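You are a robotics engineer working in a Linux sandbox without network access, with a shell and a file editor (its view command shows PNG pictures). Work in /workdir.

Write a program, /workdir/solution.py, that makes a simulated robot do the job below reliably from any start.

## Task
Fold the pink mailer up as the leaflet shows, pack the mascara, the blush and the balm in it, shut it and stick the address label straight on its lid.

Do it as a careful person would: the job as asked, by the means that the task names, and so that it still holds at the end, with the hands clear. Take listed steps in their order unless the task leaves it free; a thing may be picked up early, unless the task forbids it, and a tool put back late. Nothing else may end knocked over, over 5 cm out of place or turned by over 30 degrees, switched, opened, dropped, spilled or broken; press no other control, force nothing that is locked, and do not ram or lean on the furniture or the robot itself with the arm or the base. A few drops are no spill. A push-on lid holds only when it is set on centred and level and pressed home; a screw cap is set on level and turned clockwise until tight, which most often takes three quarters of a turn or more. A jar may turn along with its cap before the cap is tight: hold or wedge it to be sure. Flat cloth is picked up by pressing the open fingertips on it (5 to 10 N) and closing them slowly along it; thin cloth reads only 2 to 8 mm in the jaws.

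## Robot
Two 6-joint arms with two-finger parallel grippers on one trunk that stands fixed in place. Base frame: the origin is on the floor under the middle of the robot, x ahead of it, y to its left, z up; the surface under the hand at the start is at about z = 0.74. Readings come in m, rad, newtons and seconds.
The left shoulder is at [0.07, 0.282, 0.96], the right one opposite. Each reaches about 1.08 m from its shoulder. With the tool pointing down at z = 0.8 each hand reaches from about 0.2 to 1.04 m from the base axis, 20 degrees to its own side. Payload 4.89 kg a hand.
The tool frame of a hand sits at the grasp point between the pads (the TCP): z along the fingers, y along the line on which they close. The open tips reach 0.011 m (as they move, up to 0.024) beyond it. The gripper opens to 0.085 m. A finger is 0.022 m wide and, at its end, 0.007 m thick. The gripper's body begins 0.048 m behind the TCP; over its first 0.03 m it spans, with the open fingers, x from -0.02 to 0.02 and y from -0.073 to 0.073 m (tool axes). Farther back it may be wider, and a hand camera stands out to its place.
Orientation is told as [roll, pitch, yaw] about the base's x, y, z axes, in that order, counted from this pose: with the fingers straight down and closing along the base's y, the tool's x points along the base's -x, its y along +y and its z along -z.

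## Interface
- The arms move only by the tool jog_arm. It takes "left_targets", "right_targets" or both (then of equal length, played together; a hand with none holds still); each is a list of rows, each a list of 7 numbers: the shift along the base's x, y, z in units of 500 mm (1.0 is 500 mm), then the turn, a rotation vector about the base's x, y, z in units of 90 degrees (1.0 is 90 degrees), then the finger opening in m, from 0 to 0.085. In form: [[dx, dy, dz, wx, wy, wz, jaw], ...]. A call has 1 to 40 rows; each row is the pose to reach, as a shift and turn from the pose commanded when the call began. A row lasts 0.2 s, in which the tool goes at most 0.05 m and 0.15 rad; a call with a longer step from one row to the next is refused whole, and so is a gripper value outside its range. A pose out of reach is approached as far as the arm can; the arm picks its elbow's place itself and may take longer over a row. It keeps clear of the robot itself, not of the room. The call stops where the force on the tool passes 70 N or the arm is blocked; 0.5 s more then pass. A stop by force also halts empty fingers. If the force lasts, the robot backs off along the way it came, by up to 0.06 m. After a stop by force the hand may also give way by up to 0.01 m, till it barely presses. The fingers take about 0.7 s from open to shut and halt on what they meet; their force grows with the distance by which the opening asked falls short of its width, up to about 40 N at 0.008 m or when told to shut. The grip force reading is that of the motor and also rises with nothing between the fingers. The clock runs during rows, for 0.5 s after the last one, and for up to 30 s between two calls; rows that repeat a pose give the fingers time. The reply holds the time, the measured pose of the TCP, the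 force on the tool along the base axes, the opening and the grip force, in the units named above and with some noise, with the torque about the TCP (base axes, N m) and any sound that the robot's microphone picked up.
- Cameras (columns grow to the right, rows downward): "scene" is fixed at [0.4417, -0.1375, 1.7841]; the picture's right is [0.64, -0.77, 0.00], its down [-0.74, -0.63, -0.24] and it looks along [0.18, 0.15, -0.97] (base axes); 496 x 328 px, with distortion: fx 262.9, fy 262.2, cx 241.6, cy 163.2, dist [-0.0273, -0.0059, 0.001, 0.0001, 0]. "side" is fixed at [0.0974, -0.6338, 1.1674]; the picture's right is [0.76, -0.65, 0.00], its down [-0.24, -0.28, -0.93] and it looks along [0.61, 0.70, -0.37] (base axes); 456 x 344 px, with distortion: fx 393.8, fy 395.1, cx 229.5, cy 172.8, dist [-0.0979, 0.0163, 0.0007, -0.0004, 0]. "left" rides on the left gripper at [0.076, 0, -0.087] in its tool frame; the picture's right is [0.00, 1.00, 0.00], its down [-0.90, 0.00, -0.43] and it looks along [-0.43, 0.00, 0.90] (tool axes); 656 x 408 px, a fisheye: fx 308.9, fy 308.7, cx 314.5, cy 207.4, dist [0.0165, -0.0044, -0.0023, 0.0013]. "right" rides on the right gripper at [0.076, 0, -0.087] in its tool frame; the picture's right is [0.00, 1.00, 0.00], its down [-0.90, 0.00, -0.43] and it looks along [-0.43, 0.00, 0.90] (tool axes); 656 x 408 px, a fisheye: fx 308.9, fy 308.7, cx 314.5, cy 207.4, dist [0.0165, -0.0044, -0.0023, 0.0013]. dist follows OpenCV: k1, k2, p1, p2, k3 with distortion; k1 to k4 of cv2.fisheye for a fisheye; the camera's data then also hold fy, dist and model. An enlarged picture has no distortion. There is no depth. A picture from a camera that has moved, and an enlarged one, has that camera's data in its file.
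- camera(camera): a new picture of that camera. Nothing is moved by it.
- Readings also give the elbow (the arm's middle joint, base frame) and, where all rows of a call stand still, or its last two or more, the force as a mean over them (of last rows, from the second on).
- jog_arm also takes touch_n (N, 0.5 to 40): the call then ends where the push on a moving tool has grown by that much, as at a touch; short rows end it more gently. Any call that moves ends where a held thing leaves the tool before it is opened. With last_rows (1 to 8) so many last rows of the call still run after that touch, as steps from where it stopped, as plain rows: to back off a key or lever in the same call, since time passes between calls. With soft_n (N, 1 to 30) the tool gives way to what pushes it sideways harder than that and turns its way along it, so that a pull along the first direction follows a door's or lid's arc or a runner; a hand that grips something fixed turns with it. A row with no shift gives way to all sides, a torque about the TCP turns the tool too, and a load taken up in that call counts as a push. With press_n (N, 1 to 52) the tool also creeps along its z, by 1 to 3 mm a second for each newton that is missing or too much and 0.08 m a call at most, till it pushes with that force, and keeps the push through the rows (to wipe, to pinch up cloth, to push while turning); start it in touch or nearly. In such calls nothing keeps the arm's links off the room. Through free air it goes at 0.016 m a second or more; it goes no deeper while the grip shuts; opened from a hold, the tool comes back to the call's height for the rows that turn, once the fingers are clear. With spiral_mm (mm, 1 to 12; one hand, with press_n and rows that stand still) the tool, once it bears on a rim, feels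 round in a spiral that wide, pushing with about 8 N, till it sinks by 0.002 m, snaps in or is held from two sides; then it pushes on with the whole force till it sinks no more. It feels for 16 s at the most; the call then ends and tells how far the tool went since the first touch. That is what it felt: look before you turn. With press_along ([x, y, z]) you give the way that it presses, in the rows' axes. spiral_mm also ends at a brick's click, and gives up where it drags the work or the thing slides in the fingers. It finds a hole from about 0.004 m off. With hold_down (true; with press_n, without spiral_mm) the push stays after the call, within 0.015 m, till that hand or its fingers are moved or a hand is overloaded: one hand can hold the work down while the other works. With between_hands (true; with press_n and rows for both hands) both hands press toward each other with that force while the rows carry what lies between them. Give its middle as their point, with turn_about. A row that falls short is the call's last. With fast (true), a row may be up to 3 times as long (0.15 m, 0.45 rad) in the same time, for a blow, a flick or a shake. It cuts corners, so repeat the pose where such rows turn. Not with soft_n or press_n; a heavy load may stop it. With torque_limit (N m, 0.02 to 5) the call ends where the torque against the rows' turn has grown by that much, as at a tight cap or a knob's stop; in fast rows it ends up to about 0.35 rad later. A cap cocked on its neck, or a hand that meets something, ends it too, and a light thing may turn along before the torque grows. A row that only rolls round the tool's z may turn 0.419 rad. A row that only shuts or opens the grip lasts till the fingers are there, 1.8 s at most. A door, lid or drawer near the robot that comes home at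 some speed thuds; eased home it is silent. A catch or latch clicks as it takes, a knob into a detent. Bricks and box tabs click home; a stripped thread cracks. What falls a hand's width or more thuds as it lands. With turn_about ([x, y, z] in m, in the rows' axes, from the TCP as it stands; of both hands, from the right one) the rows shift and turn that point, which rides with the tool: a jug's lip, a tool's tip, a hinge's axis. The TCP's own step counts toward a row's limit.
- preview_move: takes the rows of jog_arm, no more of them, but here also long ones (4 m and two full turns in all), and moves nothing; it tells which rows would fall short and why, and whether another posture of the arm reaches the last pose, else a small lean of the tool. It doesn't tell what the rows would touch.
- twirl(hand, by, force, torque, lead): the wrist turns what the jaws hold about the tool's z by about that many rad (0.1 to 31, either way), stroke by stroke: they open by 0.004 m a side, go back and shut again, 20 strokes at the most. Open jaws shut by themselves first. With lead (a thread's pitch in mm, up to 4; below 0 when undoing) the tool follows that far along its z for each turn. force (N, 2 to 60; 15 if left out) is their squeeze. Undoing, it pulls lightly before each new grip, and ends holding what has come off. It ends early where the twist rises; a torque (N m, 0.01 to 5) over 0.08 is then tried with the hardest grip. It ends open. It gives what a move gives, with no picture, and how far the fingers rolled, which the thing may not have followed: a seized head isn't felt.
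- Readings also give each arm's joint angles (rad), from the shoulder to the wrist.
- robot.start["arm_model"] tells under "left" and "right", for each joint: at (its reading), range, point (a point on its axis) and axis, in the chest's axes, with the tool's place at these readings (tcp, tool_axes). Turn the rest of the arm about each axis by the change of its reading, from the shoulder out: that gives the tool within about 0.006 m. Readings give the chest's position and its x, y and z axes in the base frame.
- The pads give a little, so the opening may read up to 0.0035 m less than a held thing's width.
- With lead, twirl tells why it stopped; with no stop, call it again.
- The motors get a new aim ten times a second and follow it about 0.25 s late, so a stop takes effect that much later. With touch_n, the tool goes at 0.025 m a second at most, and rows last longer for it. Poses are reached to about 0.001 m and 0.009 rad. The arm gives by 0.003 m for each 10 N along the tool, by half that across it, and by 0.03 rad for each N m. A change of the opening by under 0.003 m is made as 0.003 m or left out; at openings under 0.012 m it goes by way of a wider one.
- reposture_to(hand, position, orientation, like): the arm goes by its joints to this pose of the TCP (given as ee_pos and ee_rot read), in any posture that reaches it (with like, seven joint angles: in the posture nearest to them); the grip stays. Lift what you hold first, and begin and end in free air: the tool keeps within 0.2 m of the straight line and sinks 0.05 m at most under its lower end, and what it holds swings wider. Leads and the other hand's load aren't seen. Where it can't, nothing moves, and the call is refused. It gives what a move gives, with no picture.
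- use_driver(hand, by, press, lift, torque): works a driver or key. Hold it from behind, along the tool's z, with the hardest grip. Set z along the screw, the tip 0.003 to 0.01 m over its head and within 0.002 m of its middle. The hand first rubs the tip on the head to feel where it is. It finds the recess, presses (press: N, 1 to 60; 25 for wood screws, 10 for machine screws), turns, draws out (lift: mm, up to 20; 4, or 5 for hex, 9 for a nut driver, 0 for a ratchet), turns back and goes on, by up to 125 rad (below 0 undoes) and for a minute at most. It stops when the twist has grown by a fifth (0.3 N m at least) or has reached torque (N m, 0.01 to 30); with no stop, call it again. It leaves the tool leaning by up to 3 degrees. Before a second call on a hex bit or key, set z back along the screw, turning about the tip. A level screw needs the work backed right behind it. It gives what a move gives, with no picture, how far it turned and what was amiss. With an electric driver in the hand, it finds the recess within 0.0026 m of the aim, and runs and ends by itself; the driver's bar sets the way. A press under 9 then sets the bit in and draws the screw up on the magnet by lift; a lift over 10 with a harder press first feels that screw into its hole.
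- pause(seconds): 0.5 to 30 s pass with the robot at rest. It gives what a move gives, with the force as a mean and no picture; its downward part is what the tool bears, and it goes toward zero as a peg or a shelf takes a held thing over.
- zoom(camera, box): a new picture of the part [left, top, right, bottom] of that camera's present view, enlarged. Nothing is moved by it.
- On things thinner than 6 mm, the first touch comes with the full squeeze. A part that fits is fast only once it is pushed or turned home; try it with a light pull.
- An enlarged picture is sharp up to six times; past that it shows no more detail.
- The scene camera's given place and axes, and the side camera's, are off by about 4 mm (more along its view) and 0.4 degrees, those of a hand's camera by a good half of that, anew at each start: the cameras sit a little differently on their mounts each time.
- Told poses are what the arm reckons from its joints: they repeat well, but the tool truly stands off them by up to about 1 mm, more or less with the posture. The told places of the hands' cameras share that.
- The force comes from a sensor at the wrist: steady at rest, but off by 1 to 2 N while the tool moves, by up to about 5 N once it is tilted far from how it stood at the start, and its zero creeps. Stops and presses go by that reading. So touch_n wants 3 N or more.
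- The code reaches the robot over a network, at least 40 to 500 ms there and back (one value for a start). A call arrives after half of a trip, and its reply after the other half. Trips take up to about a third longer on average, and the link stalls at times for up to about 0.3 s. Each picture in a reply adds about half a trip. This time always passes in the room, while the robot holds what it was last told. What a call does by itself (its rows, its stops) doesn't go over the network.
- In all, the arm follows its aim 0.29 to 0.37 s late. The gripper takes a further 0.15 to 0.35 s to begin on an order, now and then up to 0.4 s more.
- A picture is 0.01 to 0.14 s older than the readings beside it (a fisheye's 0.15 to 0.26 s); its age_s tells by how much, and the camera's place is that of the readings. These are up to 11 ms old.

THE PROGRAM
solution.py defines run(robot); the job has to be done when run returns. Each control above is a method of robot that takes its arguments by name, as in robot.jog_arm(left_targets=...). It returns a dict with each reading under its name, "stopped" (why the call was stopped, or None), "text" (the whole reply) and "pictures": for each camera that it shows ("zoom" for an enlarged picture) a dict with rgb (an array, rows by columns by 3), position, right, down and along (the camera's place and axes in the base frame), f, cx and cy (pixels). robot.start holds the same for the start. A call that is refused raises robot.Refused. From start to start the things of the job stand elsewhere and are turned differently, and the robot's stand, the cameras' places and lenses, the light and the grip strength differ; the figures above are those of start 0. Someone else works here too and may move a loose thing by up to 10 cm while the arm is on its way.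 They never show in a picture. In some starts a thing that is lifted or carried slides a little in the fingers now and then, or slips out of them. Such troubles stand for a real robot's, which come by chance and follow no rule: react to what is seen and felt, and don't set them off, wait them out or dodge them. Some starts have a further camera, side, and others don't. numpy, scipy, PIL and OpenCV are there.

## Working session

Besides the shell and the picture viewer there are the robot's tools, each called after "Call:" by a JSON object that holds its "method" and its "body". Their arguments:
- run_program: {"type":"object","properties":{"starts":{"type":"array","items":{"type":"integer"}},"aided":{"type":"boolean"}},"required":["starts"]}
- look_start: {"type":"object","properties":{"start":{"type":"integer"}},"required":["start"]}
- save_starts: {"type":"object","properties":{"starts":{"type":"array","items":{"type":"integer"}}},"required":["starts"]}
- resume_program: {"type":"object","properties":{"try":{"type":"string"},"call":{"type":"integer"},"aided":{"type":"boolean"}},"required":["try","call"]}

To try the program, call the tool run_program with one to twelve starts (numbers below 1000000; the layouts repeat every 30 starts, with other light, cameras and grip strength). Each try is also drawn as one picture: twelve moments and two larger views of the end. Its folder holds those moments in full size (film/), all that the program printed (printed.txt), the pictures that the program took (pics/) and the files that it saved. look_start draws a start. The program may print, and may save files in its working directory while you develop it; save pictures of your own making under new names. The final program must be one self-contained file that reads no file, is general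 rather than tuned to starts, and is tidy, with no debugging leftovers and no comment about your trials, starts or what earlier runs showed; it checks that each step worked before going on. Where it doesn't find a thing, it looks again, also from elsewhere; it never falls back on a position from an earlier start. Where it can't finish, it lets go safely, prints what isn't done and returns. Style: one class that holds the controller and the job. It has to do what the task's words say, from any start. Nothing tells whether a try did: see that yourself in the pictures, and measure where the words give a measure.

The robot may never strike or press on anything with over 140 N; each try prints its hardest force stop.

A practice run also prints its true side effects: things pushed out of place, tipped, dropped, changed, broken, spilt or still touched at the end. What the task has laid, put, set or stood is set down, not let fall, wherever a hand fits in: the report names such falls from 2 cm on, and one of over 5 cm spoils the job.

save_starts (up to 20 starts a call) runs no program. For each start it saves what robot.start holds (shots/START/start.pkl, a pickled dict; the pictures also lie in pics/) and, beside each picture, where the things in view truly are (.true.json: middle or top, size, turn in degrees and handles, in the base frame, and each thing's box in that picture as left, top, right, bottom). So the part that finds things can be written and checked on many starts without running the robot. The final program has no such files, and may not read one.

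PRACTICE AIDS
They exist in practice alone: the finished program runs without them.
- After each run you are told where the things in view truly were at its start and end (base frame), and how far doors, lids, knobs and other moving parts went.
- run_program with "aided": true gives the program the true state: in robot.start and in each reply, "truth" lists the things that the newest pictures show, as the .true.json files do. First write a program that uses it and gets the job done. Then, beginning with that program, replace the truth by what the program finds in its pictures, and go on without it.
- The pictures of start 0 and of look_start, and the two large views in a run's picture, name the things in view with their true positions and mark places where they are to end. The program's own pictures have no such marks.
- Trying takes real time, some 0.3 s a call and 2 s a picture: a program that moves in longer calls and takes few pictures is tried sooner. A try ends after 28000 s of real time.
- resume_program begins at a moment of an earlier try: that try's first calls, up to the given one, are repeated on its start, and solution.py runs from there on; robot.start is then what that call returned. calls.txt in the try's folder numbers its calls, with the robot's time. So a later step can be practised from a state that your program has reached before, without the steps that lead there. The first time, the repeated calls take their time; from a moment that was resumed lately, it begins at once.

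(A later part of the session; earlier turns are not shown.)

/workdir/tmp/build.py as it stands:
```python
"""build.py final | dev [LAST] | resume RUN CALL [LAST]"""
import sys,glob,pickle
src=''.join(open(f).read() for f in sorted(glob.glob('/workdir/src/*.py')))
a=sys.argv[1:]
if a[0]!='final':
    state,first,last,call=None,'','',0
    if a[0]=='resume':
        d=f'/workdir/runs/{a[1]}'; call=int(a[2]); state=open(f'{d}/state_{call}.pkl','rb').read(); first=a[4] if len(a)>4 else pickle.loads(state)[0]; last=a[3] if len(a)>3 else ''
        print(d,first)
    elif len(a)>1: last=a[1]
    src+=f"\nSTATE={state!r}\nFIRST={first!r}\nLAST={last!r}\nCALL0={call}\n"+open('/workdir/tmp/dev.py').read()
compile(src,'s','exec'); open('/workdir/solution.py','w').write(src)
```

```bash
cd /workdir && python3 tmp/build.py dev && cp -r src tmp/src_074
```

```text
(no output)
```

Call:
{"method": "run_program", "body": {"starts": [11,16,17,18,20,21,22,23,24,26,27,28], "aided": true}}

```text
start 11: the program ran to its end; ended at 800 s after 361 calls; force stops 0; side effects: none; picture: runs/074_start11/film.png
truly, at the start (base frame, m): pink mailer middle [0.783, 0.073, 0.741], turned 68.0 degrees; mascara middle [0.744, 0.316, 0.749], turned 164.0 degrees; pink mailer inside top [0.779, 0.075, 0.743], turned 68.0 degrees; blush middle [0.738, 0.401, 0.748], turned 85.0 degrees; balm middle [0.734, -0.305, 0.748], turned 56.0 degrees; address label middle [0.863, -0.256, 0.815], turned -74.0 degrees; pink mailer right lid wing middle [0.655, 0.25, 0.741], turned to 0.0 degrees (shut 90.0, open 0.0); pink mailer tuck flap middle [0.531, 0.176, 0.741], turned to -0.0 degrees (shut 90.0, open 0.0); pink mailer right back ear middle [0.746, 0.226, 0.741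], turned to 0.0 degrees (shut 90.0, open 0.0); pink mailer lid middle [0.612, 0.143, 0.741], turned to -0.0 degrees (shut 90.0, open 0.0); pink mailer left inner wall middle [0.706, -0.116, 0.741], turned to 0.0 degrees (shut 90.0, open 0.0); label feeder middle [0.896, -0.247, 0.777], turned -74.0 degrees; pink mailer left wall top middle [0.719, -0.084, 0.741], turned to 0.0 degrees (shut 90.0, open 0.0); pink mailer back wall middle [0.697, 0.108, 0.741], turned to -0.0 degrees (shut 90.0, open 0.0); pink mailer left outer wall middle [0.732, -0.052, 0.741], turned to 0.0 degrees (shut 90.0, open 0.0); pink mailer right wall top middle [0.847, 0.23, 0.741], turned to 0.0 degrees (shut 90.0, open 0.0)
truly, at the end (base frame, m): pink mailer middle [0.639, 0.017, 0.741], turned -90.0 degrees; mascara middle [0.642, 0.075, 0.752], turned 180.0 degrees; pink mailer inside top [0.643, 0.017, 0.743], turned -90.0 degrees; blush middle [0.647, 0.019, 0.751], turned -1.0 degrees; balm middle [0.62, -0.039, 0.751], turned 44.0 degrees; address label middle [0.641, 0.016, 0.804], turned -90.0 degrees; pink mailer lid middle [0.64, 0.017, 0.802], turned to 91.5 degrees (shut 90.0, open 0.0); pink mailer left wall top middle [0.639, 0.117, 0.805], turned to 85.9 degrees (shut 90.0, open 0.0); pink mailer left lid wing middle [0.64, 0.109, 0.779], turned to 89.0 degrees (shut 90.0, open 0.0); pink mailer front wall middle [0.577, 0.017, 0.773], turned to 89.3 degrees (shut 90.0, open 0.0); pink mailer tuck flap middle [0.58, 0.017, 0.772], turned to 88.1 degrees (shut 90.0, open 0.0); pink mailer right wall top middle [0.639, -0.083, 0.805], turned to 86.9 degrees (shut 90.0, open 0.0); pink mailer left inner wall middle [0.639, 0.113, 0.774], turned to 93.4 degrees (shut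 90.0, open 0.0); pink mailer left front ear middle [0.605, 0.117, 0.772], turned to 89.5 degrees (shut 90.0, open 0.0); pink mailer left outer wall middle [0.639, 0.12, 0.773], turned to 89.6 degrees (shut 90.0, open 0.0); pink mailer left back ear middle [0.673, 0.117, 0.771], turned to 89.6 degrees (shut 90.0, open 0.0)
truly, parts that move: pink mailer right lid wing turns from 90 (shut) to 0 (open) degrees: 0 at the start, -0.2 to 99 on the way, 89 at the end; pink mailer tuck flap turns from 90 (shut) to 0 (open) degrees: -0 at the start, -0 to 126.1 on the way, 88.1 at the end; pink mailer right back ear turns from 90 (shut) to 0 (open) degrees: 0 at the start, -0.8 to 136.3 on the way, 89.5 at the end; pink mailer lid turns from 90 (shut) to 0 (open) degrees: -0 at the start, -49.5 to 91.5 on the way, 91.5 at the end; pink mailer left inner wall turns from 90 (shut) to 0 (open) degrees: 0 at the start, 0 to 105.3 on the way, 93.4 at the end; pink mailer left wall top turns from 90 (shut) to 0 (open) degrees: 0 at the start, 0 to 94.8 on the way, 85.9 at the end; pink mailer back wall turns from 90 (shut) to 0 (open) degrees: -0 at the start, -0.4 to 91.2 on the way, 90.7 at the end; pink mailer left outer wall turns from 90 (shut) to 0 (open) degrees: 0 at the start, 0 to 102 on the way, 89.6 at the end
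Could not make room for the mailer: the fingers came down on the mascara
Could not make room for the mailer: the fingers came down on the mascara
calls 361 t=800 real 991s M639,17,-90 Tflap=88 LWtop=86 LIwall=93 RWtop=87 RIwall=92

start 16: the program ran to its end; ended at 830 s after 359 calls; force stops 0; side effects: none; picture: runs/074_start16/film.png
truly, at the start (base frame, m): pink mailer middle [0.621, 0.057, 0.741], turned -134.0 degrees; mascara middle [0.703, 0.435, 0.749], turned -174.0 degrees; pink mailer inside top [0.624, 0.054, 0.743], turned -134.0 degrees; blush middle [0.521, 0.284, 0.748], turned -148.0 degrees; balm middle [0.532, -0.201, 0.748], turned -155.0 degrees; address label middle [0.849, -0.274, 0.815], turned -78.0 degrees; pink mailer right back ear middle [0.598, -0.098, 0.741], turned to 0.0 degrees (shut 90.0, open 0.0); pink mailer right inner wall middle [0.479, -0.089, 0.741], turned to 0.0 degrees (shut 90.0, open 0.0); pink mailer right wall top middle [0.503, -0.065, 0.741], turned to 0.0 degrees (shut 90.0, open 0.0); pink mailer right outer wall middle [0.527, -0.04, 0.741], turned to 0.0 degrees (shut 90.0, open 0.0); pink mailer left front ear middle [0.644, 0.212, 0.741], turned to -0.0 degrees (shut 90.0, open 0.0); pink mailer right lid wing middle [0.674, -0.155, 0.741], turned to 0.0 degrees (shut 90.0, open 0.0); pink mailer right front ear middle [0.467, 0.03, 0.741], turned to -0.0 degrees (shut 90.0, open 0.0); pink mailer back wall middle [0.688, -0.008, 0.741], turned to -0.0 degrees (shut 90.0, open 0.0); pink mailer left inner wall middle [0.764, 0.204, 0.741], turned to 0.0 degrees (shut 90.0, open 0.0); pink mailer left wall top middle [0.74, 0.179, 0.741], turned to 0.0 degrees (shut 90.0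, open 0.0)
truly, at the end (base frame, m): pink mailer middle [0.638, 0.018, 0.741], turned -90.0 degrees; mascara middle [0.64, 0.078, 0.752], turned -180.0 degrees; pink mailer inside top [0.642, 0.018, 0.743], turned -90.0 degrees; blush middle [0.645, 0.022, 0.751], turned 178.0 degrees; balm middle [0.619, -0.036, 0.751], turned -152.0 degrees; address label middle [0.641, 0.017, 0.804], turned -90.0 degrees; pink mailer lid middle [0.639, 0.018, 0.802], turned to 91.5 degrees (shut 90.0, open 0.0); pink mailer left wall top middle [0.638, 0.118, 0.805], turned to 87.2 degrees (shut 90.0, open 0.0); pink mailer left lid wing middle [0.639, 0.111, 0.779], turned to 89.0 degrees (shut 90.0, open 0.0); pink mailer front wall middle [0.577, 0.018, 0.773], turned to 89.3 degrees (shut 90.0, open 0.0); pink mailer tuck flap middle [0.58, 0.018, 0.772], turned to 88.1 degrees (shut 90.0, open 0.0); pink mailer right wall top middle [0.638, -0.082, 0.805], turned to 87.3 degrees (shut 90.0, open 0.0); pink mailer left inner wall middle [0.638, 0.115, 0.774], turned to 92.1 degrees (shut 90.0, open 0.0); pink mailer left front ear middle [0.604, 0.118, 0.772], turned to 89.5 degrees (shut 90.0, open 0.0); pink mailer left outer wall middle [0.638, 0.122, 0.773], turned to 89.6 degrees (shut 90.0, open 0.0); pink mailer back wall middle [0.7, 0.018, 0.773], turned to 90.7 degrees (shut 90.0, open 0.0)
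truly, parts that move: pink mailer right back ear turns from 90 (shut) to 0 (open) degrees: 0 at the start, -0.8 to 136 on the way, 89.5 at the end; pink mailer right inner wall turns from 90 (shut) to 0 (open) degrees: 0 at the start, 0 to 109.1 on the way, 92 at the end; pink mailer right wall top turns from 90 (shut) to 0 (open) degrees: 0 at the start, 0 to 99.6 on the way, 87.3 at the end; pink mailer right outer wall turns from 90 (shut) to 0 (open) degrees: 0 at the start, 0 to 90.4 on the way, 89.6 at the end; pink mailer left front ear turns from 90 (shut) to 0 (open) degrees: -0 at the start, -0.2 to 141.4 on the way, 89.5 at the end; pink mailer right lid wing turns from 90 (shut) to 0 (open) degrees: 0 at the start, -0.3 to 99.1 on the way, 89 at the end; pink mailer right front ear turns from 90 (shut) to 0 (open) degrees: -0 at the start, -0.2 to 138.3 on the way, 89.5 at the end; pink mailer back wall turns from 90 (shut) to 0 (open) degrees: -0 at the start, -0.5 to 91.2 on the way, 90.7 at the end
Could not pack the blush: the blush is not in the fingers
calls 359 t=830 real 1020s M638,18,-90 Tflap=88 LWtop=87 LIwall=92 RWtop=87 RIwall=92

start 17: the program ran to its end; ended at 894 s after 358 calls; force stops 0; side effects: none; picture: runs/074_start17/film.png
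truly, at the start (base frame, m): pink mailer middle [0.538, 0.089, 0.741], turned -114.0 degrees; mascara middle [0.522, 0.401, 0.749], turned 87.0 degrees; pink mailer inside top [0.542, 0.087, 0.743], turned -114.0 degrees; blush middle [0.781, 0.501, 0.748], turned 50.0 degrees; balm middle [0.58, -0.165, 0.748], turned 158.0 degrees; address label middle [0.619, -0.312, 0.815], turned -71.0 degrees; label feeder middle [0.652, -0.3, 0.777], turned -71.0 degrees; pink mailer right lid wing middle [0.661, -0.092, 0.741], turned to 0.0 degrees (shut 90.0, open 0.0); pink mailer right back ear middle [0.571, -0.065, 0.741], turned to 0.0 degrees (shut 90.0, open 0.0); pink mailer right inner wall middle [0.456, -0.098, 0.741], turned to 0.0 degrees (shut 90.0, open 0.0); pink mailer right wall top middle [0.47, -0.067, 0.741], turned to 0.0 degrees (shut 90.0, open 0.0); pink mailer lid middle [0.707, 0.014, 0.741], turned to -0.0 degrees (shut 90.0, open 0.0); pink mailer right outer wall middle [0.484, -0.035, 0.741], turned to 0.0 degrees (shut 90.0, open 0.0); pink mailer tuck flap middle [0.787, -0.021, 0.741], turned to -0.0 degrees (shut 90.0, open 0.0); pink mailer back wall middle [0.624, 0.051, 0.741], turned to -0.0 degrees (shut 90.0, open 0.0); pink mailer left front ear middle [0.506, 0.242, 0.741], turned to -0.0 degrees (shut 90.0, open 0.0)
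truly, at the end (base frame, m): pink mailer middle [0.639, 0.036, 0.741], turned -90.0 degrees; mascara middle [0.643, 0.096, 0.752], turned -180.0 degrees; pink mailer inside top [0.643, 0.036, 0.743], turned -90.0 degrees; blush middle [0.646, 0.041, 0.751], turned -2.0 degrees; balm middle [0.62, -0.021, 0.751], turned 172.0 degrees; address label middle [0.642, 0.036, 0.804], turned -90.0 degrees; pink mailer lid middle [0.64, 0.036, 0.802], turned to 91.5 degrees (shut 90.0, open 0.0); pink mailer left wall top middle [0.639, 0.137, 0.805], turned to 89.0 degrees (shut 90.0, open 0.0); pink mailer left lid wing middle [0.64, 0.129, 0.779], turned to 89.0 degrees (shut 90.0, open 0.0); pink mailer front wall middle [0.577, 0.036, 0.773], turned to 89.3 degrees (shut 90.0, open 0.0); pink mailer tuck flap middle [0.58, 0.036, 0.772], turned to 88.1 degrees (shut 90.0, open 0.0); pink mailer right wall top middle [0.639, -0.064, 0.805], turned to 87.5 degrees (shut 90.0, open 0.0); pink mailer left inner wall middle [0.639, 0.133, 0.774], turned to 90.4 degrees (shut 90.0, open 0.0); pink mailer left front ear middle [0.605, 0.136, 0.772], turned to 89.5 degrees (shut 90.0, open 0.0); pink mailer left outer wall middle [0.639, 0.14, 0.773], turned to 89.6 degrees (shut 90.0, open 0.0); pink mailer left back ear middle [0.673, 0.136, 0.771], turned to 89.5 degrees (shut 90.0, open 0.0)
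truly, parts that move: pink mailer right lid wing turns from 90 (shut) to 0 (open) degrees: 0 at the start, -0.2 to 99.3 on the way, 89 at the end; pink mailer right back ear turns from 90 (shut) to 0 (open) degrees: 0 at the start, -1 to 137.5 on the way, 89.5 at the end; pink mailer right inner wall turns from 90 (shut) to 0 (open) degrees: 0 at the start, 0 to 109.7 on the way, 91.8 at the end; pink mailer right wall top turns from 90 (shut) to 0 (open) degrees: 0 at the start, -0.1 to 99.7 on the way, 87.5 at the end; pink mailer lid turns from 90 (shut) to 0 (open) degrees: -0 at the start, -48.2 to 91.5 on the way, 91.5 at the end; pink mailer right outer wall turns from 90 (shut) to 0 (open) degrees: 0 at the start, 0 to 90.4 on the way, 89.6 at the end; pink mailer tuck flap turns from 90 (shut) to 0 (open) degrees: -0 at the start, -0 to 125.6 on the way, 88.1 at the end; pink mailer back wall turns from 90 (shut) to 0 (open) degrees: -0 at the start, -0.5 to 91.2 on the way, 90.7 at the end
calls 358 t=894 real 1119s M639,36,-90 Tflap=88 RWtop=88 RIwall=92

start 18: the program ran to its end; ended at 216 s after 98 calls; force stops 0; side effects: none; picture: runs/074_start18/film.png
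truly, at the start (base frame, m): pink mailer middle [0.716, -0.027, 0.741], turned -77.0 degrees; mascara middle [0.728, 0.392, 0.749], turned -115.0 degrees; pink mailer inside top [0.72, -0.026, 0.743], turned -77.0 degrees; blush middle [0.868, 0.294, 0.748], turned 59.0 degrees; balm middle [0.567, -0.229, 0.748], turned -127.0 degrees; address label middle [0.647, -0.38, 0.815], turned -55.0 degrees; label feeder middle [0.676, -0.36, 0.777], turned -55.0 degrees; pink mailer right front ear middle [0.656, -0.172, 0.741], turned to -0.0 degrees (shut 90.0, open 0.0); pink mailer right wall top middle [0.755, -0.192, 0.741], turned to 0.0 degrees (shut 90.0, open 0.0); pink mailer right inner wall middle [0.762, -0.225, 0.741], turned to 0.0 degrees (shut 90.0, open 0.0); pink mailer right outer wall middle [0.747, -0.158, 0.741], turned to 0.0 degrees (shut 90.0, open 0.0); pink mailer left inner wall middle [0.669, 0.172, 0.741], turned to 0.0 degrees (shut 90.0, open 0.0); pink mailer left wall top middle [0.677, 0.139, 0.741], turned to 0.0 degrees (shut 90.0, open 0.0); pink mailer left front ear middle [0.597, 0.076, 0.741], turned to -0.0 degrees (shut 90.0, open 0.0); pink mailer left outer wall middle [0.685, 0.105, 0.741], turned to 0.0 degrees (shut 90.0, open 0.0); pink mailer front wall middle [0.626, -0.048, 0.741], turned to 0.0 degrees (shut 90.0, open 0.0)
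truly, at the end (base frame, m): pink mailer middle [0.519, 0.05, 0.742], turned -90.0 degrees; mascara middle [0.728, 0.392, 0.749], turned -115.0 degrees; pink mailer inside top [0.523, 0.05, 0.743], turned -90.0 degrees; blush middle [0.868, 0.294, 0.748], turned 59.0 degrees; balm middle [0.571, -0.261, 0.748], turned -127.0 degrees; address label middle [0.647, -0.38, 0.815], turned -55.0 degrees; pink mailer right front ear middle [0.447, -0.078, 0.77], turned to -0.1 degrees (shut 90.0, open 0.0); pink mailer left front ear middle [0.446, 0.177, 0.77], turned to -0.1 degrees (shut 90.0, open 0.0); pink mailer right back ear middle [0.611, -0.078, 0.742], turned to 0.1 degrees (shut 90.0, open 0.0); pink mailer left back ear middle [0.611, 0.177, 0.742], turned to 0.0 degrees (shut 90.0, open 0.0); pink mailer right outer wall middle [0.519, -0.085, 0.742], turned to -0.0 degrees (shut 90.0, open 0.0); pink mailer left outer wall middle [0.519, 0.185, 0.742], turned to -0.0 degrees (shut 90.0, open 0.0); pink mailer right wall top middle [0.519, -0.12, 0.742], turned to 0.1 degrees (shut 90.0, open 0.0); pink mailer left wall top middle [0.519, 0.22, 0.742], turned to 0.1 degrees (shut 90.0, open 0.0); pink mailer right inner wall middle [0.519, -0.155, 0.742], turned to 0.0 degrees (shut 90.0, open 0.0); pink mailer left inner wall middle [0.519, 0.254, 0.742], turned to 0.0 degrees (shut 90.0, open 0.0)
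truly, parts that move: pink mailer right front ear turns from 90 (shut) to 0 (open) degrees: -0 at the start, -0.1 to -0 on the way, -0.1 at the end; pink mailer right wall top turns from 90 (shut) to 0 (open) degrees: 0 at the start, 0 to 0.1 on the way, 0.1 at the end; pink mailer right inner wall turns from 90 (shut) to 0 (open) degrees: 0 at the start, 0 to 0 on the way, 0 at the end; pink mailer right outer wall turns from 90 (shut) to 0 (open) degrees: 0 at the start, 0 to 0.1 on the way, -0 at the end; pink mailer left inner wall turns from 90 (shut) to 0 (open) degrees: 0 at the start, 0 to 0 on the way, 0 at the end; pink mailer left wall top turns from 90 (shut) to 0 (open) degrees: 0 at the start, 0 to 0.1 on the way, 0.1 at the end; pink mailer left front ear turns from 90 (shut) to 0 (open) degrees: -0 at the start, -0.1 to -0 on the way, -0.1 at the end; pink mailer left outer wall turns from 90 (shut) to 0 (open) degrees: 0 at the start, 0 to 0.1 on the way, -0 at the end
Could not raise the back wall: stopped in row 14 (left hand): the arm was blocked; the commanded pose is now the measured one
Could not raise the back wall: stopped in row 14 (left hand): the arm was blocked; the commanded pose is now the measured one
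Could not raise the back wall: stopped in row 14 (left hand): the arm was blocked; the commanded pose is now the measured one
Giving up (no success in 3 tries). Not done: raise the back wall; fold the back wall up; fold the right ears in; fold the left ears in; raise the left flap; raise the right flap; lock the left side wall; lock the right side wall; crease the tuck flap; pack the blush; pack the mascara; pack the balm; shut the lid; lay the label on the lid; press the label on
calls 98 t=215 real 242s M519,50,-90 Fwall=69

start 20: the program ran to its end; ended at 839 s after 355 calls; force stops 0; side effects: none; picture: runs/074_start20/film.png
truly, at the start (base frame, m): pink mailer middle [0.752, -0.01, 0.741], turned -8.0 degrees; mascara middle [0.571, 0.256, 0.749], turned -133.0 degrees; pink mailer inside top [0.753, -0.006, 0.743], turned -8.0 degrees; blush middle [0.727, 0.418, 0.748], turned -100.0 degrees; balm middle [0.652, -0.186, 0.748], turned -170.0 degrees; address label middle [0.795, -0.276, 0.815], turned -117.0 degrees; pink mailer left front ear middle [0.614, -0.084, 0.741], turned to -0.0 degrees (shut 90.0, open 0.0); pink mailer left inner wall middle [0.55, 0.017, 0.741], turned to 0.0 degrees (shut 90.0, open 0.0); pink mailer left wall top middle [0.584, 0.012, 0.741], turned to 0.0 degrees (shut 90.0, open 0.0); pink mailer left lid wing middle [0.662, 0.189, 0.741], turned to 0.0 degrees (shut 90.0, open 0.0); pink mailer left outer wall middle [0.618, 0.008, 0.741], turned to 0.0 degrees (shut 90.0, open 0.0); pink mailer tuck flap middle [0.788, 0.26, 0.741], turned to -0.0 degrees (shut 90.0, open 0.0); pink mailer front wall middle [0.74, -0.102, 0.741], turned to 0.0 degrees (shut 90.0, open 0.0); pink mailer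 lid middle [0.776, 0.173, 0.741], turned to -0.0 degrees (shut 90.0, open 0.0); pink mailer left back ear middle [0.638, 0.098, 0.741], turned to 0.0 degrees (shut 90.0, open 0.0); label feeder middle [0.826, -0.291, 0.777], turned -117.0 degrees
truly, at the end (base frame, m): pink mailer middle [0.636, 0.036, 0.741], turned -90.0 degrees; mascara middle [0.637, 0.095, 0.752], turned -180.0 degrees; pink mailer inside top [0.64, 0.036, 0.743], turned -90.0 degrees; blush middle [0.641, 0.037, 0.751], turned 180.0 degrees; balm middle [0.62, -0.016, 0.751], turned -155.0 degrees; address label middle [0.638, 0.037, 0.804], turned -90.0 degrees; pink mailer lid middle [0.636, 0.036, 0.802], turned to 91.5 degrees (shut 90.0, open 0.0); pink mailer left wall top middle [0.636, 0.137, 0.805], turned to 86.2 degrees (shut 90.0, open 0.0); pink mailer left lid wing middle [0.636, 0.129, 0.779], turned to 89.0 degrees (shut 90.0, open 0.0); pink mailer front wall middle [0.574, 0.036, 0.773], turned to 89.3 degrees (shut 90.0, open 0.0); pink mailer tuck flap middle [0.577, 0.036, 0.772], turned to 88.1 degrees (shut 90.0, open 0.0); pink mailer right wall top middle [0.636, -0.064, 0.805], turned to 88.2 degrees (shut 90.0, open 0.0); pink mailer left inner wall middle [0.636, 0.133, 0.774], turned to 93.2 degrees (shut 90.0, open 0.0); pink mailer left front ear middle [0.601, 0.136, 0.772], turned to 89.5 degrees (shut 90.0, open 0.0); pink mailer left outer wall middle [0.636, 0.14, 0.773], turned to 89.6 degrees (shut 90.0, open 0.0); pink mailer back wall middle [0.697, 0.036, 0.773], turned to 90.7 degrees (shut 90.0, open 0.0)
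truly, parts that move: pink mailer left front ear turns from 90 (shut) to 0 (open) degrees: -0 at the start, -0.4 to 141.9 on the way, 89.5 at the end; pink mailer left inner wall turns from 90 (shut) to 0 (open) degrees: 0 at the start, 0 to 108.6 on the way, 93.2 at the end; pink mailer left wall top turns from 90 (shut) to 0 (open) degrees: 0 at the start, 0 to 98.5 on the way, 86.2 at the end; pink mailer left lid wing turns from 90 (shut) to 0 (open) degrees: 0 at the start, 0 to 100 on the way, 89 at the end; pink mailer left outer wall turns from 90 (shut) to 0 (open) degrees: 0 at the start, 0 to 101.7 on the way, 89.6 at the end; pink mailer tuck flap turns from 90 (shut) to 0 (open) degrees: -0 at the start, -0.1 to 125.8 on the way, 88.1 at the end; pink mailer front wall turns from 90 (shut) to 0 (open) degrees: 0 at the start, 0 to 134.3 on the way, 89.3 at the end; pink mailer lid turns from 90 (shut) to 0 (open) degrees: -0 at the start, -49.6 to 91.5 on the way, 91.5 at the end
Could not pack the blush: stopped in row 6 (left hand): the held thing left the tool; the commanded pose is now the measured one
calls 355 t=839 real 1038s M636,36,-90 Tflap=88 LWtop=86 LIwall=93 RWtop=88

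start 21: the program ran to its end; ended at 865 s after 388 calls; force stops 0; side effects: none; picture: runs/074_start21/film.png
truly, at the start (base frame, m): pink mailer middle [0.662, 0.045, 0.741], turned 51.0 degrees; mascara middle [0.645, 0.491, 0.749], turned -153.0 degrees; pink mailer inside top [0.659, 0.047, 0.743], turned 51.0 degrees; blush middle [0.594, 0.351, 0.748], turned -115.0 degrees; balm middle [0.699, -0.305, 0.748], turned 89.0 degrees; address label middle [0.789, -0.241, 0.815], turned -64.0 degrees; pink mailer left inner wall middle [0.534, -0.114, 0.741], turned to 0.0 degrees (shut 90.0, open 0.0); pink mailer left wall top middle [0.556, -0.088, 0.741], turned to 0.0 degrees (shut 90.0, open 0.0); pink mailer left front ear middle [0.654, -0.112, 0.741], turned to -0.0 degrees (shut 90.0, open 0.0); pink mailer left outer wall middle [0.577, -0.06, 0.741], turned to 0.0 degrees (shut 90.0, open 0.0); pink mailer right lid wing middle [0.59, 0.251, 0.741], turned to 0.0 degrees (shut 90.0, open 0.0); pink mailer right back ear middle [0.67, 0.202, 0.741], turned to 0.0 degrees (shut 90.0, open 0.0); pink mailer left back ear middle [0.511, 0.003, 0.741], turned to 0.0 degrees (shut 90.0, open 0.0); label feeder middle [0.82, -0.226, 0.777], turned -64.0 degrees; pink mailer front wall middle [0.734, -0.013, 0.741], turned to 0.0 degrees (shut 90.0, open 0.0); pink mailer right inner wall middle [0.79, 0.204, 0.741], turned to 0.0 degrees (shut 90.0, open 0.0)
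truly, at the end (base frame, m): pink mailer middle [0.639, 0.019, 0.741], turned -90.0 degrees; mascara middle [0.64, 0.078, 0.752], turned -180.0 degrees; pink mailer inside top [0.643, 0.019, 0.743], turned -90.0 degrees; blush middle [0.647, 0.024, 0.751], turned 177.0 degrees; balm middle [0.622, -0.036, 0.751], turned 65.0 degrees; address label middle [0.641, 0.02, 0.804], turned -90.0 degrees; pink mailer lid middle [0.64, 0.019, 0.802], turned to 91.5 degrees (shut 90.0, open 0.0); pink mailer left wall top middle [0.638, 0.119, 0.805], turned to 86.9 degrees (shut 90.0, open 0.0); pink mailer left lid wing middle [0.639, 0.112, 0.779], turned to 89.0 degrees (shut 90.0, open 0.0); pink mailer front wall middle [0.577, 0.019, 0.773], turned to 89.3 degrees (shut 90.0, open 0.0); pink mailer tuck flap middle [0.58, 0.019, 0.772], turned to 88.1 degrees (shut 90.0, open 0.0); pink mailer right wall top middle [0.639, -0.081, 0.805], turned to 89.0 degrees (shut 90.0, open 0.0); pink mailer left inner wall middle [0.638, 0.116, 0.774], turned to 92.4 degrees (shut 90.0, open 0.0); pink mailer left front ear middle [0.604, 0.119, 0.772], turned to 89.5 degrees (shut 90.0, open 0.0); pink mailer left outer wall middle [0.638, 0.123, 0.773], turned to 89.6 degrees (shut 90.0, open 0.0); pink mailer back wall middle [0.7, 0.02, 0.773], turned to 90.7 degrees (shut 90.0, open 0.0)
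truly, parts that move: pink mailer left inner wall turns from 90 (shut) to 0 (open) degrees: 0 at the start, 0 to 108.1 on the way, 92.4 at the end; pink mailer left wall top turns from 90 (shut) to 0 (open) degrees: 0 at the start, -0.1 to 98.1 on the way, 86.9 at the end; pink mailer left front ear turns from 90 (shut) to 0 (open) degrees: -0 at the start, -0.1 to 140.7 on the way, 89.5 at the end; pink mailer left outer wall turns from 90 (shut) to 0 (open) degrees: 0 at the start, 0 to 102.2 on the way, 89.6 at the end; pink mailer right lid wing turns from 90 (shut) to 0 (open) degrees: 0 at the start, -0.6 to 99.5 on the way, 89 at the end; pink mailer right back ear turns from 90 (shut) to 0 (open) degrees: 0 at the start, -1 to 136.5 on the way, 89.5 at the end; pink mailer left back ear turns from 90 (shut) to 0 (open) degrees: 0 at the start, -0.9 to 140.5 on the way, 89.5 at the end; pink mailer front wall turns from 90 (shut) to 0 (open) degrees: 0 at the start, 0 to 134 on the way, 89.3 at the end
Could not pack the blush: the fingers came down on the blush
calls 388 t=865 real 1066s M639,19,-90 Tflap=88 LWtop=87 LIwall=92

start 22: the program ran to its end; ended at 769 s after 349 calls; force stops 0; side effects: none; picture: runs/074_start22/film.png
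truly, at the start (base frame, m): pink mailer middle [0.75, 0.125, 0.741], turned 126.0 degrees; mascara middle [0.831, 0.341, 0.749], turned -161.0 degrees; pink mailer inside top [0.747, 0.123, 0.743], turned 126.0 degrees; blush middle [0.7, 0.403, 0.748], turned 153.0 degrees; balm middle [0.666, -0.162, 0.748], turned -19.0 degrees; address label middle [0.719, -0.381, 0.815], turned -94.0 degrees; pink mailer right inner wall middle [0.632, 0.291, 0.741], turned to 0.0 degrees (shut 90.0, open 0.0); pink mailer right wall top middle [0.652, 0.264, 0.741], turned to 0.0 degrees (shut 90.0, open 0.0); label feeder middle [0.754, -0.384, 0.777], turned -94.0 degrees; pink mailer right outer wall middle [0.672, 0.235, 0.741], turned to 0.0 degrees (shut 90.0, open 0.0); pink mailer right back ear middle [0.602, 0.176, 0.741], turned to 0.0 degrees (shut 90.0, open 0.0); pink mailer left lid wing middle [0.666, -0.076, 0.741], turned to 0.0 degrees (shut 90.0, open 0.0); pink mailer right front ear middle [0.751, 0.282, 0.741], turned to -0.0 degrees (shut 90.0, open 0.0); pink mailer right lid wing middle [0.532, 0.111, 0.741], turned to 0.0 degrees (shut 90.0, open 0.0); pink mailer tuck flap middle [0.529, -0.033, 0.741], turned to -0.0 degrees (shut 90.0, open 0.0); pink mailer left back ear middle [0.75, -0.032, 0.741], turned to 0.0 degrees (shut 90.0, open 0.0)
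truly, at the end (base frame, m): pink mailer middle [0.639, 0.018, 0.741], turned -90.0 degrees; mascara middle [0.64, 0.076, 0.752], turned -180.0 degrees; pink mailer inside top [0.643, 0.018, 0.743], turned -90.0 degrees; blush middle [0.646, 0.017, 0.751], turned -180.0 degrees; balm middle [0.622, -0.038, 0.751], turned 7.0 degrees; address label middle [0.642, 0.017, 0.804], turned -90.0 degrees; pink mailer lid middle [0.64, 0.018, 0.802], turned to 91.5 degrees (shut 90.0, open 0.0); pink mailer left wall top middle [0.639, 0.118, 0.805], turned to 86.3 degrees (shut 90.0, open 0.0); pink mailer left lid wing middle [0.64, 0.11, 0.779], turned to 89.0 degrees (shut 90.0, open 0.0); pink mailer front wall middle [0.577, 0.018, 0.773], turned to 89.3 degrees (shut 90.0, open 0.0); pink mailer tuck flap middle [0.58, 0.018, 0.772], turned to 88.1 degrees (shut 90.0, open 0.0); pink mailer right wall top middle [0.639, -0.083, 0.805], turned to 86.6 degrees (shut 90.0, open 0.0); pink mailer left inner wall middle [0.639, 0.114, 0.774], turned to 93.0 degrees (shut 90.0, open 0.0); pink mailer left front ear middle [0.605, 0.118, 0.772], turned to 89.5 degrees (shut 90.0, open 0.0); pink mailer left outer wall middle [0.639, 0.121, 0.773], turned to 89.6 degrees (shut 90.0, open 0.0); pink mailer left back ear middle [0.673, 0.118, 0.771], turned to 89.5 degrees (shut 90.0, open 0.0)
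truly, parts that move: pink mailer right inner wall turns from 90 (shut) to 0 (open) degrees: 0 at the start, 0 to 108.9 on the way, 92.8 at the end; pink mailer right wall top turns from 90 (shut) to 0 (open) degrees: 0 at the start, 0 to 99.5 on the way, 86.6 at the end; pink mailer right outer wall turns from 90 (shut) to 0 (open) degrees: 0 at the start, 0 to 90.4 on the way, 89.6 at the end; pink mailer right back ear turns from 90 (shut) to 0 (open) degrees: 0 at the start, -1 to 135.7 on the way, 89.5 at the end; pink mailer left lid wing turns from 90 (shut) to 0 (open) degrees: 0 at the start, 0 to 99.8 on the way, 89 at the end; pink mailer right front ear turns from 90 (shut) to 0 (open) degrees: -0 at the start, -0.3 to 138.4 on the way, 89.5 at the end; pink mailer right lid wing turns from 90 (shut) to 0 (open) degrees: 0 at the start, 0 to 99 on the way, 89 at the end; pink mailer tuck flap turns from 90 (shut) to 0 (open) degrees: -0 at the start, -0.2 to 126.3 on the way, 88.1 at the end
calls 349 t=769 real 991s M639,18,-90 Tflap=88 LWtop=86 LIwall=93 RWtop=87 RIwall=93

start 23: the program ran to its end; ended at 820 s after 351 calls; force stops 1, the hardest at 70 N; side effects: none; picture: runs/074_start23/film.png
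truly, at the start (base frame, m): pink mailer middle [0.588, 0.01, 0.741], turned -74.0 degrees; mascara middle [0.717, 0.292, 0.749], turned 88.0 degrees; pink mailer inside top [0.591, 0.011, 0.743], turned -74.0 degrees; blush middle [0.553, 0.312, 0.748], turned 20.0 degrees; balm middle [0.461, -0.26, 0.748], turned 171.0 degrees; address label middle [0.571, -0.328, 0.815], turned -109.0 degrees; label feeder middle [0.604, -0.34, 0.777], turned -109.0 degrees; pink mailer right inner wall middle [0.644, -0.187, 0.741], turned to 0.0 degrees (shut 90.0, open 0.0); pink mailer right wall top middle [0.635, -0.154, 0.741], turned to 0.0 degrees (shut 90.0, open 0.0); pink mailer left lid wing middle [0.734, 0.172, 0.741], turned to 0.0 degrees (shut 90.0, open 0.0); pink mailer right outer wall middle [0.625, -0.12, 0.741], turned to 0.0 degrees (shut 90.0, open 0.0); pink mailer right front ear middle [0.535, -0.138, 0.741], turned to -0.0 degrees (shut 90.0, open 0.0); pink mailer left back ear middle [0.641, 0.157, 0.741], turned to 0.0 degrees (shut 90.0, open 0.0); pink mailer right back ear middle [0.711, -0.087, 0.741], turned to 0.0 degrees (shut 90.0, open 0.0); pink mailer left inner wall middle [0.531, 0.206, 0.741], turned to 0.0 degrees (shut 90.0, open 0.0); pink mailer left wall top middle [0.541, 0.173, 0.741], turned to 0.0 degrees (shut 90.0, open 0.0)
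truly, at the end (base frame, m): pink mailer middle [0.638, 0.029, 0.741], turned -90.0 degrees; mascara middle [0.642, 0.089, 0.752], turned -180.0 degrees; pink mailer inside top [0.642, 0.029, 0.743], turned -90.0 degrees; blush middle [0.646, 0.032, 0.751], turned -2.0 degrees; balm middle [0.62, -0.028, 0.751], turned -170.0 degrees; address label middle [0.64, 0.029, 0.804], turned -91.0 degrees; pink mailer lid middle [0.638, 0.029, 0.802], turned to 91.5 degrees (shut 90.0, open 0.0); pink mailer left wall top middle [0.638, 0.129, 0.805], turned to 84.8 degrees (shut 90.0, open 0.0); pink mailer left lid wing middle [0.639, 0.122, 0.779], turned to 89.0 degrees (shut 90.0, open 0.0); pink mailer front wall middle [0.576, 0.029, 0.773], turned to 89.3 degrees (shut 90.0, open 0.0); pink mailer tuck flap middle [0.579, 0.029, 0.772], turned to 88.1 degrees (shut 90.0, open 0.0); pink mailer right wall top middle [0.637, -0.071, 0.805], turned to 88.6 degrees (shut 90.0, open 0.0); pink mailer left inner wall middle [0.638, 0.126, 0.774], turned to 94.5 degrees (shut 90.0, open 0.0); pink mailer left front ear middle [0.604, 0.129, 0.772], turned to 89.5 degrees (shut 90.0, open 0.0); pink mailer left outer wall middle [0.638, 0.133, 0.773], turned to 89.6 degrees (shut 90.0, open 0.0); pink mailer left back ear middle [0.672, 0.129, 0.771], turned to 89.6 degrees (shut 90.0, open 0.0)
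truly, parts that move: pink mailer right inner wall turns from 90 (shut) to 0 (open) degrees: 0 at the start, 0 to 109.2 on the way, 90.7 at the end; pink mailer right wall top turns from 90 (shut) to 0 (open) degrees: 0 at the start, -0.1 to 99.5 on the way, 88.6 at the end; pink mailer left lid wing turns from 90 (shut) to 0 (open) degrees: 0 at the start, 0 to 99.6 on the way, 89 at the end; pink mailer right outer wall turns from 90 (shut) to 0 (open) degrees: 0 at the start, 0 to 90.4 on the way, 89.6 at the end; pink mailer right front ear turns from 90 (shut) to 0 (open) degrees: -0 at the start, -0.6 to 136.9 on the way, 89.5 at the end; pink mailer left back ear turns from 90 (shut) to 0 (open) degrees: 0 at the start, -0.8 to 139.2 on the way, 89.6 at the end; pink mailer right back ear turns from 90 (shut) to 0 (open) degrees: 0 at the start, -0.9 to 137.4 on the way, 89.5 at the end; pink mailer left inner wall turns from 90 (shut) to 0 (open) degrees: 0 at the start, 0 to 109.6 on the way, 94.5 at the end
Could not lock the left side wall: stopped in row 8 (right hand): the force on the tool passed its limit at 70 N (the readings are from after the stop); the commanded pose is now the measured one
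calls 351 t=820 real 1024s M638,29,-90 Tflap=88 LWtop=85 LIwall=94

start 24: the program ran to its end; ended at 783 s after 361 calls; force stops 0; side effects: none; picture: runs/074_start24/film.png
truly, at the start (base frame, m): pink mailer middle [0.607, 0.042, 0.741], turned -91.0 degrees; mascara middle [0.62, 0.411, 0.749], turned 6.0 degrees; pink mailer inside top [0.611, 0.042, 0.743], turned -91.0 degrees; blush middle [0.899, 0.262, 0.748], turned -4.0 degrees; balm middle [0.575, -0.269, 0.748], turned -133.0 degrees; address label middle [0.811, -0.346, 0.815], turned -82.0 degrees; pink mailer left inner wall middle [0.61, 0.246, 0.741], turned to 0.0 degrees (shut 90.0, open 0.0); pink mailer left wall top middle [0.61, 0.212, 0.741], turned to 0.0 degrees (shut 90.0, open 0.0); pink mailer left outer wall middle [0.609, 0.177, 0.741], turned to 0.0 degrees (shut 90.0, open 0.0); pink mailer left front ear middle [0.517, 0.171, 0.741], turned to -0.0 degrees (shut 90.0, open 0.0); pink mailer right inner wall middle [0.603, -0.162, 0.741], turned to 0.0 degrees (shut 90.0, open 0.0); pink mailer left back ear middle [0.701, 0.168, 0.741], turned to 0.0 degrees (shut 90.0, open 0.0); pink mailer right wall top middle [0.604, -0.128, 0.741], turned to 0.0 degrees (shut 90.0, open 0.0); pink mailer right outer wall middle [0.604, -0.093, 0.741], turned to 0.0 degrees (shut 90.0, open 0.0); pink mailer right back ear middle [0.696, -0.087, 0.741], turned to 0.0 degrees (shut 90.0, open 0.0); pink mailer front wall middle [0.514, 0.044, 0.741], turned to 0.0 degrees (shut 90.0, open 0.0)
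truly, at the end (base frame, m): pink mailer middle [0.639, 0.018, 0.741], turned -90.0 degrees; mascara middle [0.642, 0.076, 0.752], turned 0.0 degrees; pink mailer inside top [0.643, 0.018, 0.743], turned -90.0 degrees; blush middle [0.646, 0.018, 0.751], turned 0.0 degrees; balm middle [0.623, -0.036, 0.751], turned -137.0 degrees; address label middle [0.642, 0.017, 0.804], turned -90.0 degrees; pink mailer lid middle [0.64, 0.018, 0.802], turned to 91.5 degrees (shut 90.0, open 0.0); pink mailer left wall top middle [0.639, 0.118, 0.805], turned to 88.5 degrees (shut 90.0, open 0.0); pink mailer left lid wing middle [0.64, 0.11, 0.779], turned to 89.0 degrees (shut 90.0, open 0.0); pink mailer front wall middle [0.577, 0.018, 0.773], turned to 89.3 degrees (shut 90.0, open 0.0); pink mailer tuck flap middle [0.58, 0.018, 0.772], turned to 88.1 degrees (shut 90.0, open 0.0); pink mailer right wall top middle [0.638, -0.082, 0.805], turned to 87.5 degrees (shut 90.0, open 0.0); pink mailer left inner wall middle [0.639, 0.114, 0.774], turned to 90.8 degrees (shut 90.0, open 0.0); pink mailer left front ear middle [0.605, 0.118, 0.772], turned to 89.5 degrees (shut 90.0, open 0.0); pink mailer left outer wall middle [0.639, 0.121, 0.773], turned to 89.6 degrees (shut 90.0, open 0.0); pink mailer left back ear middle [0.673, 0.118, 0.771], turned to 89.5 degrees (shut 90.0, open 0.0)
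truly, parts that move: pink mailer left inner wall turns from 90 (shut) to 0 (open) degrees: 0 at the start, 0 to 99.8 on the way, 90.8 at the end; pink mailer left wall top turns from 90 (shut) to 0 (open) degrees: 0 at the start, 0 to 98 on the way, 88.5 at the end; pink mailer left outer wall turns from 90 (shut) to 0 (open) degrees: 0 at the start, 0 to 102 on the way, 89.6 at the end; pink mailer left front ear turns from 90 (shut) to 0 (open) degrees: -0 at the start, -0.2 to 141.4 on the way, 89.5 at the end; pink mailer right inner wall turns from 90 (shut) to 0 (open) degrees: 0 at the start, 0 to 109.1 on the way, 91.8 at the end; pink mailer left back ear turns from 90 (shut) to 0 (open) degrees: 0 at the start, -1 to 136.6 on the way, 89.5 at the end; pink mailer right wall top turns from 90 (shut) to 0 (open) degrees: 0 at the start, 0 to 99.4 on the way, 87.5 at the end; pink mailer right outer wall turns from 90 (shut) to 0 (open) degrees: 0 at the start, 0 to 90.4 on the way, 89.6 at the end
Could not pack the blush: the blush is not in the fingers
Could not pack the blush: a pose was out of reach
Could not pack the balm: the balm is not in the fingers
Could not pack the balm: the balm is not in the fingers
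calls 361 t=783 real 977s M639,18,-90 Tflap=88 RWtop=88 RIwall=92

start 26: the program ran to its end; ended at 763 s after 340 calls; force stops 0; side effects: none; picture: runs/074_start26/film.png
truly, at the start (base frame, m): pink mailer middle [0.67, 0.067, 0.741], turned -153.0 degrees; mascara middle [0.652, 0.35, 0.749], turned 84.0 degrees; pink mailer inside top [0.671, 0.064, 0.743], turned -153.0 degrees; blush middle [0.554, 0.237, 0.748], turned -162.0 degrees; balm middle [0.559, -0.331, 0.748], turned 6.0 degrees; address label middle [0.794, -0.365, 0.815], turned -56.0 degrees; pink mailer right lid wing middle [0.652, -0.151, 0.741], turned to 0.0 degrees (shut 90.0, open 0.0); pink mailer right back ear middle [0.599, -0.073, 0.741], turned to 0.0 degrees (shut 90.0, open 0.0); label feeder middle [0.823, -0.346, 0.777], turned -56.0 degrees; pink mailer front wall middle [0.627, 0.149, 0.741], turned to 0.0 degrees (shut 90.0, open 0.0); pink mailer tuck flap middle [0.795, -0.175, 0.741], turned to -0.0 degrees (shut 90.0, open 0.0); pink mailer lid middle [0.755, -0.097, 0.741], turned to -0.0 degrees (shut 90.0, open 0.0); pink mailer left front ear middle [0.741, 0.207, 0.741], turned to -0.0 degrees (shut 90.0, open 0.0); pink mailer right inner wall middle [0.488, -0.027, 0.741], turned to 0.0 degrees (shut 90.0, open 0.0); pink mailer right wall top middle [0.519, -0.011, 0.741], turned to 0.0 degrees (shut 90.0, open 0.0); pink mailer right outer wall middle [0.55, 0.005, 0.741], turned to 0.0 degrees (shut 90.0, open 0.0)
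truly, at the end (base frame, m): pink mailer middle [0.637, 0.018, 0.741], turned -90.0 degrees; mascara middle [0.638, 0.076, 0.752], turned 1.0 degrees; pink mailer inside top [0.641, 0.018, 0.743], turned -90.0 degrees; blush middle [0.644, 0.019, 0.751], turned 179.0 degrees; balm middle [0.619, -0.034, 0.751], turned 6.0 degrees; address label middle [0.64, 0.018, 0.804], turned -90.0 degrees; pink mailer lid middle [0.638, 0.018, 0.802], turned to 91.5 degrees (shut 90.0, open 0.0); pink mailer left wall top middle [0.637, 0.118, 0.805], turned to 87.4 degrees (shut 90.0, open 0.0); pink mailer left lid wing middle [0.637, 0.11, 0.779], turned to 89.0 degrees (shut 90.0, open 0.0); pink mailer front wall middle [0.575, 0.018, 0.773], turned to 89.3 degrees (shut 90.0, open 0.0); pink mailer tuck flap middle [0.578, 0.018, 0.772], turned to 88.1 degrees (shut 90.0, open 0.0); pink mailer right wall top middle [0.637, -0.082, 0.805], turned to 89.2 degrees (shut 90.0, open 0.0); pink mailer left inner wall middle [0.637, 0.114, 0.774], turned to 91.9 degrees (shut 90.0, open 0.0); pink mailer left front ear middle [0.602, 0.118, 0.772], turned to 89.5 degrees (shut 90.0, open 0.0); pink mailer left outer wall middle [0.637, 0.121, 0.773], turned to 89.6 degrees (shut 90.0, open 0.0); pink mailer back wall middle [0.698, 0.018, 0.773], turned to 90.7 degrees (shut 90.0, open 0.0)
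truly, parts that move: pink mailer right lid wing turns from 90 (shut) to 0 (open) degrees: 0 at the start, -0.3 to 99.3 on the way, 89 at the end; pink mailer right back ear turns from 90 (shut) to 0 (open) degrees: 0 at the start, -0.9 to 135.9 on the way, 89.5 at the end; pink mailer front wall turns from 90 (shut) to 0 (open) degrees: 0 at the start, 0 to 134.2 on the way, 89.3 at the end; pink mailer tuck flap turns from 90 (shut) to 0 (open) degrees: -0 at the start, -0 to 126.7 on the way, 88.1 at the end; pink mailer lid turns from 90 (shut) to 0 (open) degrees: -0 at the start, -50.6 to 91.5 on the way, 91.5 at the end; pink mailer left front ear turns from 90 (shut) to 0 (open) degrees: -0 at the start, -0.2 to 140.8 on the way, 89.5 at the end; pink mailer right inner wall turns from 90 (shut) to 0 (open) degrees: 0 at the start, 0 to 107 on the way, 90.1 at the end; pink mailer right wall top turns from 90 (shut) to 0 (open) degrees: 0 at the start, 0 to 99.6 on the way, 89.2 at the end
Could not pack the mascara: stopped in row 17 (left hand): the held thing left the tool; the commanded pose is now the measured one
calls 340 t=763 real 971s M637,18,-90 Tflap=88 LWtop=87 LIwall=92

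start 27: the program ran to its end; ended at 661 s after 301 calls; force stops 0; side effects: none; picture: runs/074_start27/film.png
truly, at the start (base frame, m): pink mailer middle [0.654, 0.02, 0.741], turned -93.0 degrees; mascara middle [0.829, 0.287, 0.749], turned 112.0 degrees; pink mailer inside top [0.658, 0.02, 0.743], turned -93.0 degrees; blush middle [0.638, 0.375, 0.748], turned -134.0 degrees; balm middle [0.638, -0.304, 0.748], turned 2.0 degrees; address label middle [0.786, -0.299, 0.815], turned -59.0 degrees; label feeder middle [0.816, -0.281, 0.777], turned -59.0 degrees; pink mailer right inner wall middle [0.645, -0.183, 0.741], turned to 0.0 degrees (shut 90.0, open 0.0); pink mailer right wall top middle [0.646, -0.149, 0.741], turned to 0.0 degrees (shut 90.0, open 0.0); pink mailer right back ear middle [0.74, -0.111, 0.741], turned to 0.0 degrees (shut 90.0, open 0.0); pink mailer right outer wall middle [0.648, -0.114, 0.741], turned to 0.0 degrees (shut 90.0, open 0.0); pink mailer left inner wall middle [0.664, 0.224, 0.741], turned to 0.0 degrees (shut 90.0, open 0.0); pink mailer left wall top middle [0.662, 0.19, 0.741], turned to 0.0 degrees (shut 90.0, open 0.0); pink mailer left outer wall middle [0.661, 0.155, 0.741], turned to 0.0 degrees (shut 90.0, open 0.0); pink mailer left back ear middle [0.752, 0.143, 0.741], turned to 0.0 degrees (shut 90.0, open 0.0); pink mailer right lid wing middle [0.834, -0.103, 0.741], turned to 0.0 degrees (shut 90.0, open 0.0)
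truly, at the end (base frame, m): pink mailer middle [0.637, 0.018, 0.741], turned -90.0 degrees; mascara middle [0.64, 0.076, 0.752], turned -179.0 degrees; pink mailer inside top [0.641, 0.018, 0.743], turned -90.0 degrees; blush middle [0.645, 0.022, 0.751], turned 178.0 degrees; balm middle [0.619, -0.038, 0.751], turned -9.0 degrees; address label middle [0.64, 0.018, 0.804], turned -90.0 degrees; pink mailer lid middle [0.638, 0.018, 0.802], turned to 91.5 degrees (shut 90.0, open 0.0); pink mailer left wall top middle [0.637, 0.118, 0.805], turned to 87.1 degrees (shut 90.0, open 0.0); pink mailer left lid wing middle [0.638, 0.111, 0.779], turned to 89.0 degrees (shut 90.0, open 0.0); pink mailer front wall middle [0.575, 0.018, 0.773], turned to 89.3 degrees (shut 90.0, open 0.0); pink mailer tuck flap middle [0.578, 0.018, 0.772], turned to 88.1 degrees (shut 90.0, open 0.0); pink mailer right wall top middle [0.637, -0.082, 0.805], turned to 87.9 degrees (shut 90.0, open 0.0); pink mailer left inner wall middle [0.637, 0.115, 0.774], turned to 92.2 degrees (shut 90.0, open 0.0); pink mailer left front ear middle [0.603, 0.118, 0.772], turned to 89.5 degrees (shut 90.0, open 0.0); pink mailer left outer wall middle [0.637, 0.122, 0.773], turned to 89.6 degrees (shut 90.0, open 0.0); pink mailer back wall middle [0.698, 0.018, 0.773], turned to 90.7 degrees (shut 90.0, open 0.0)
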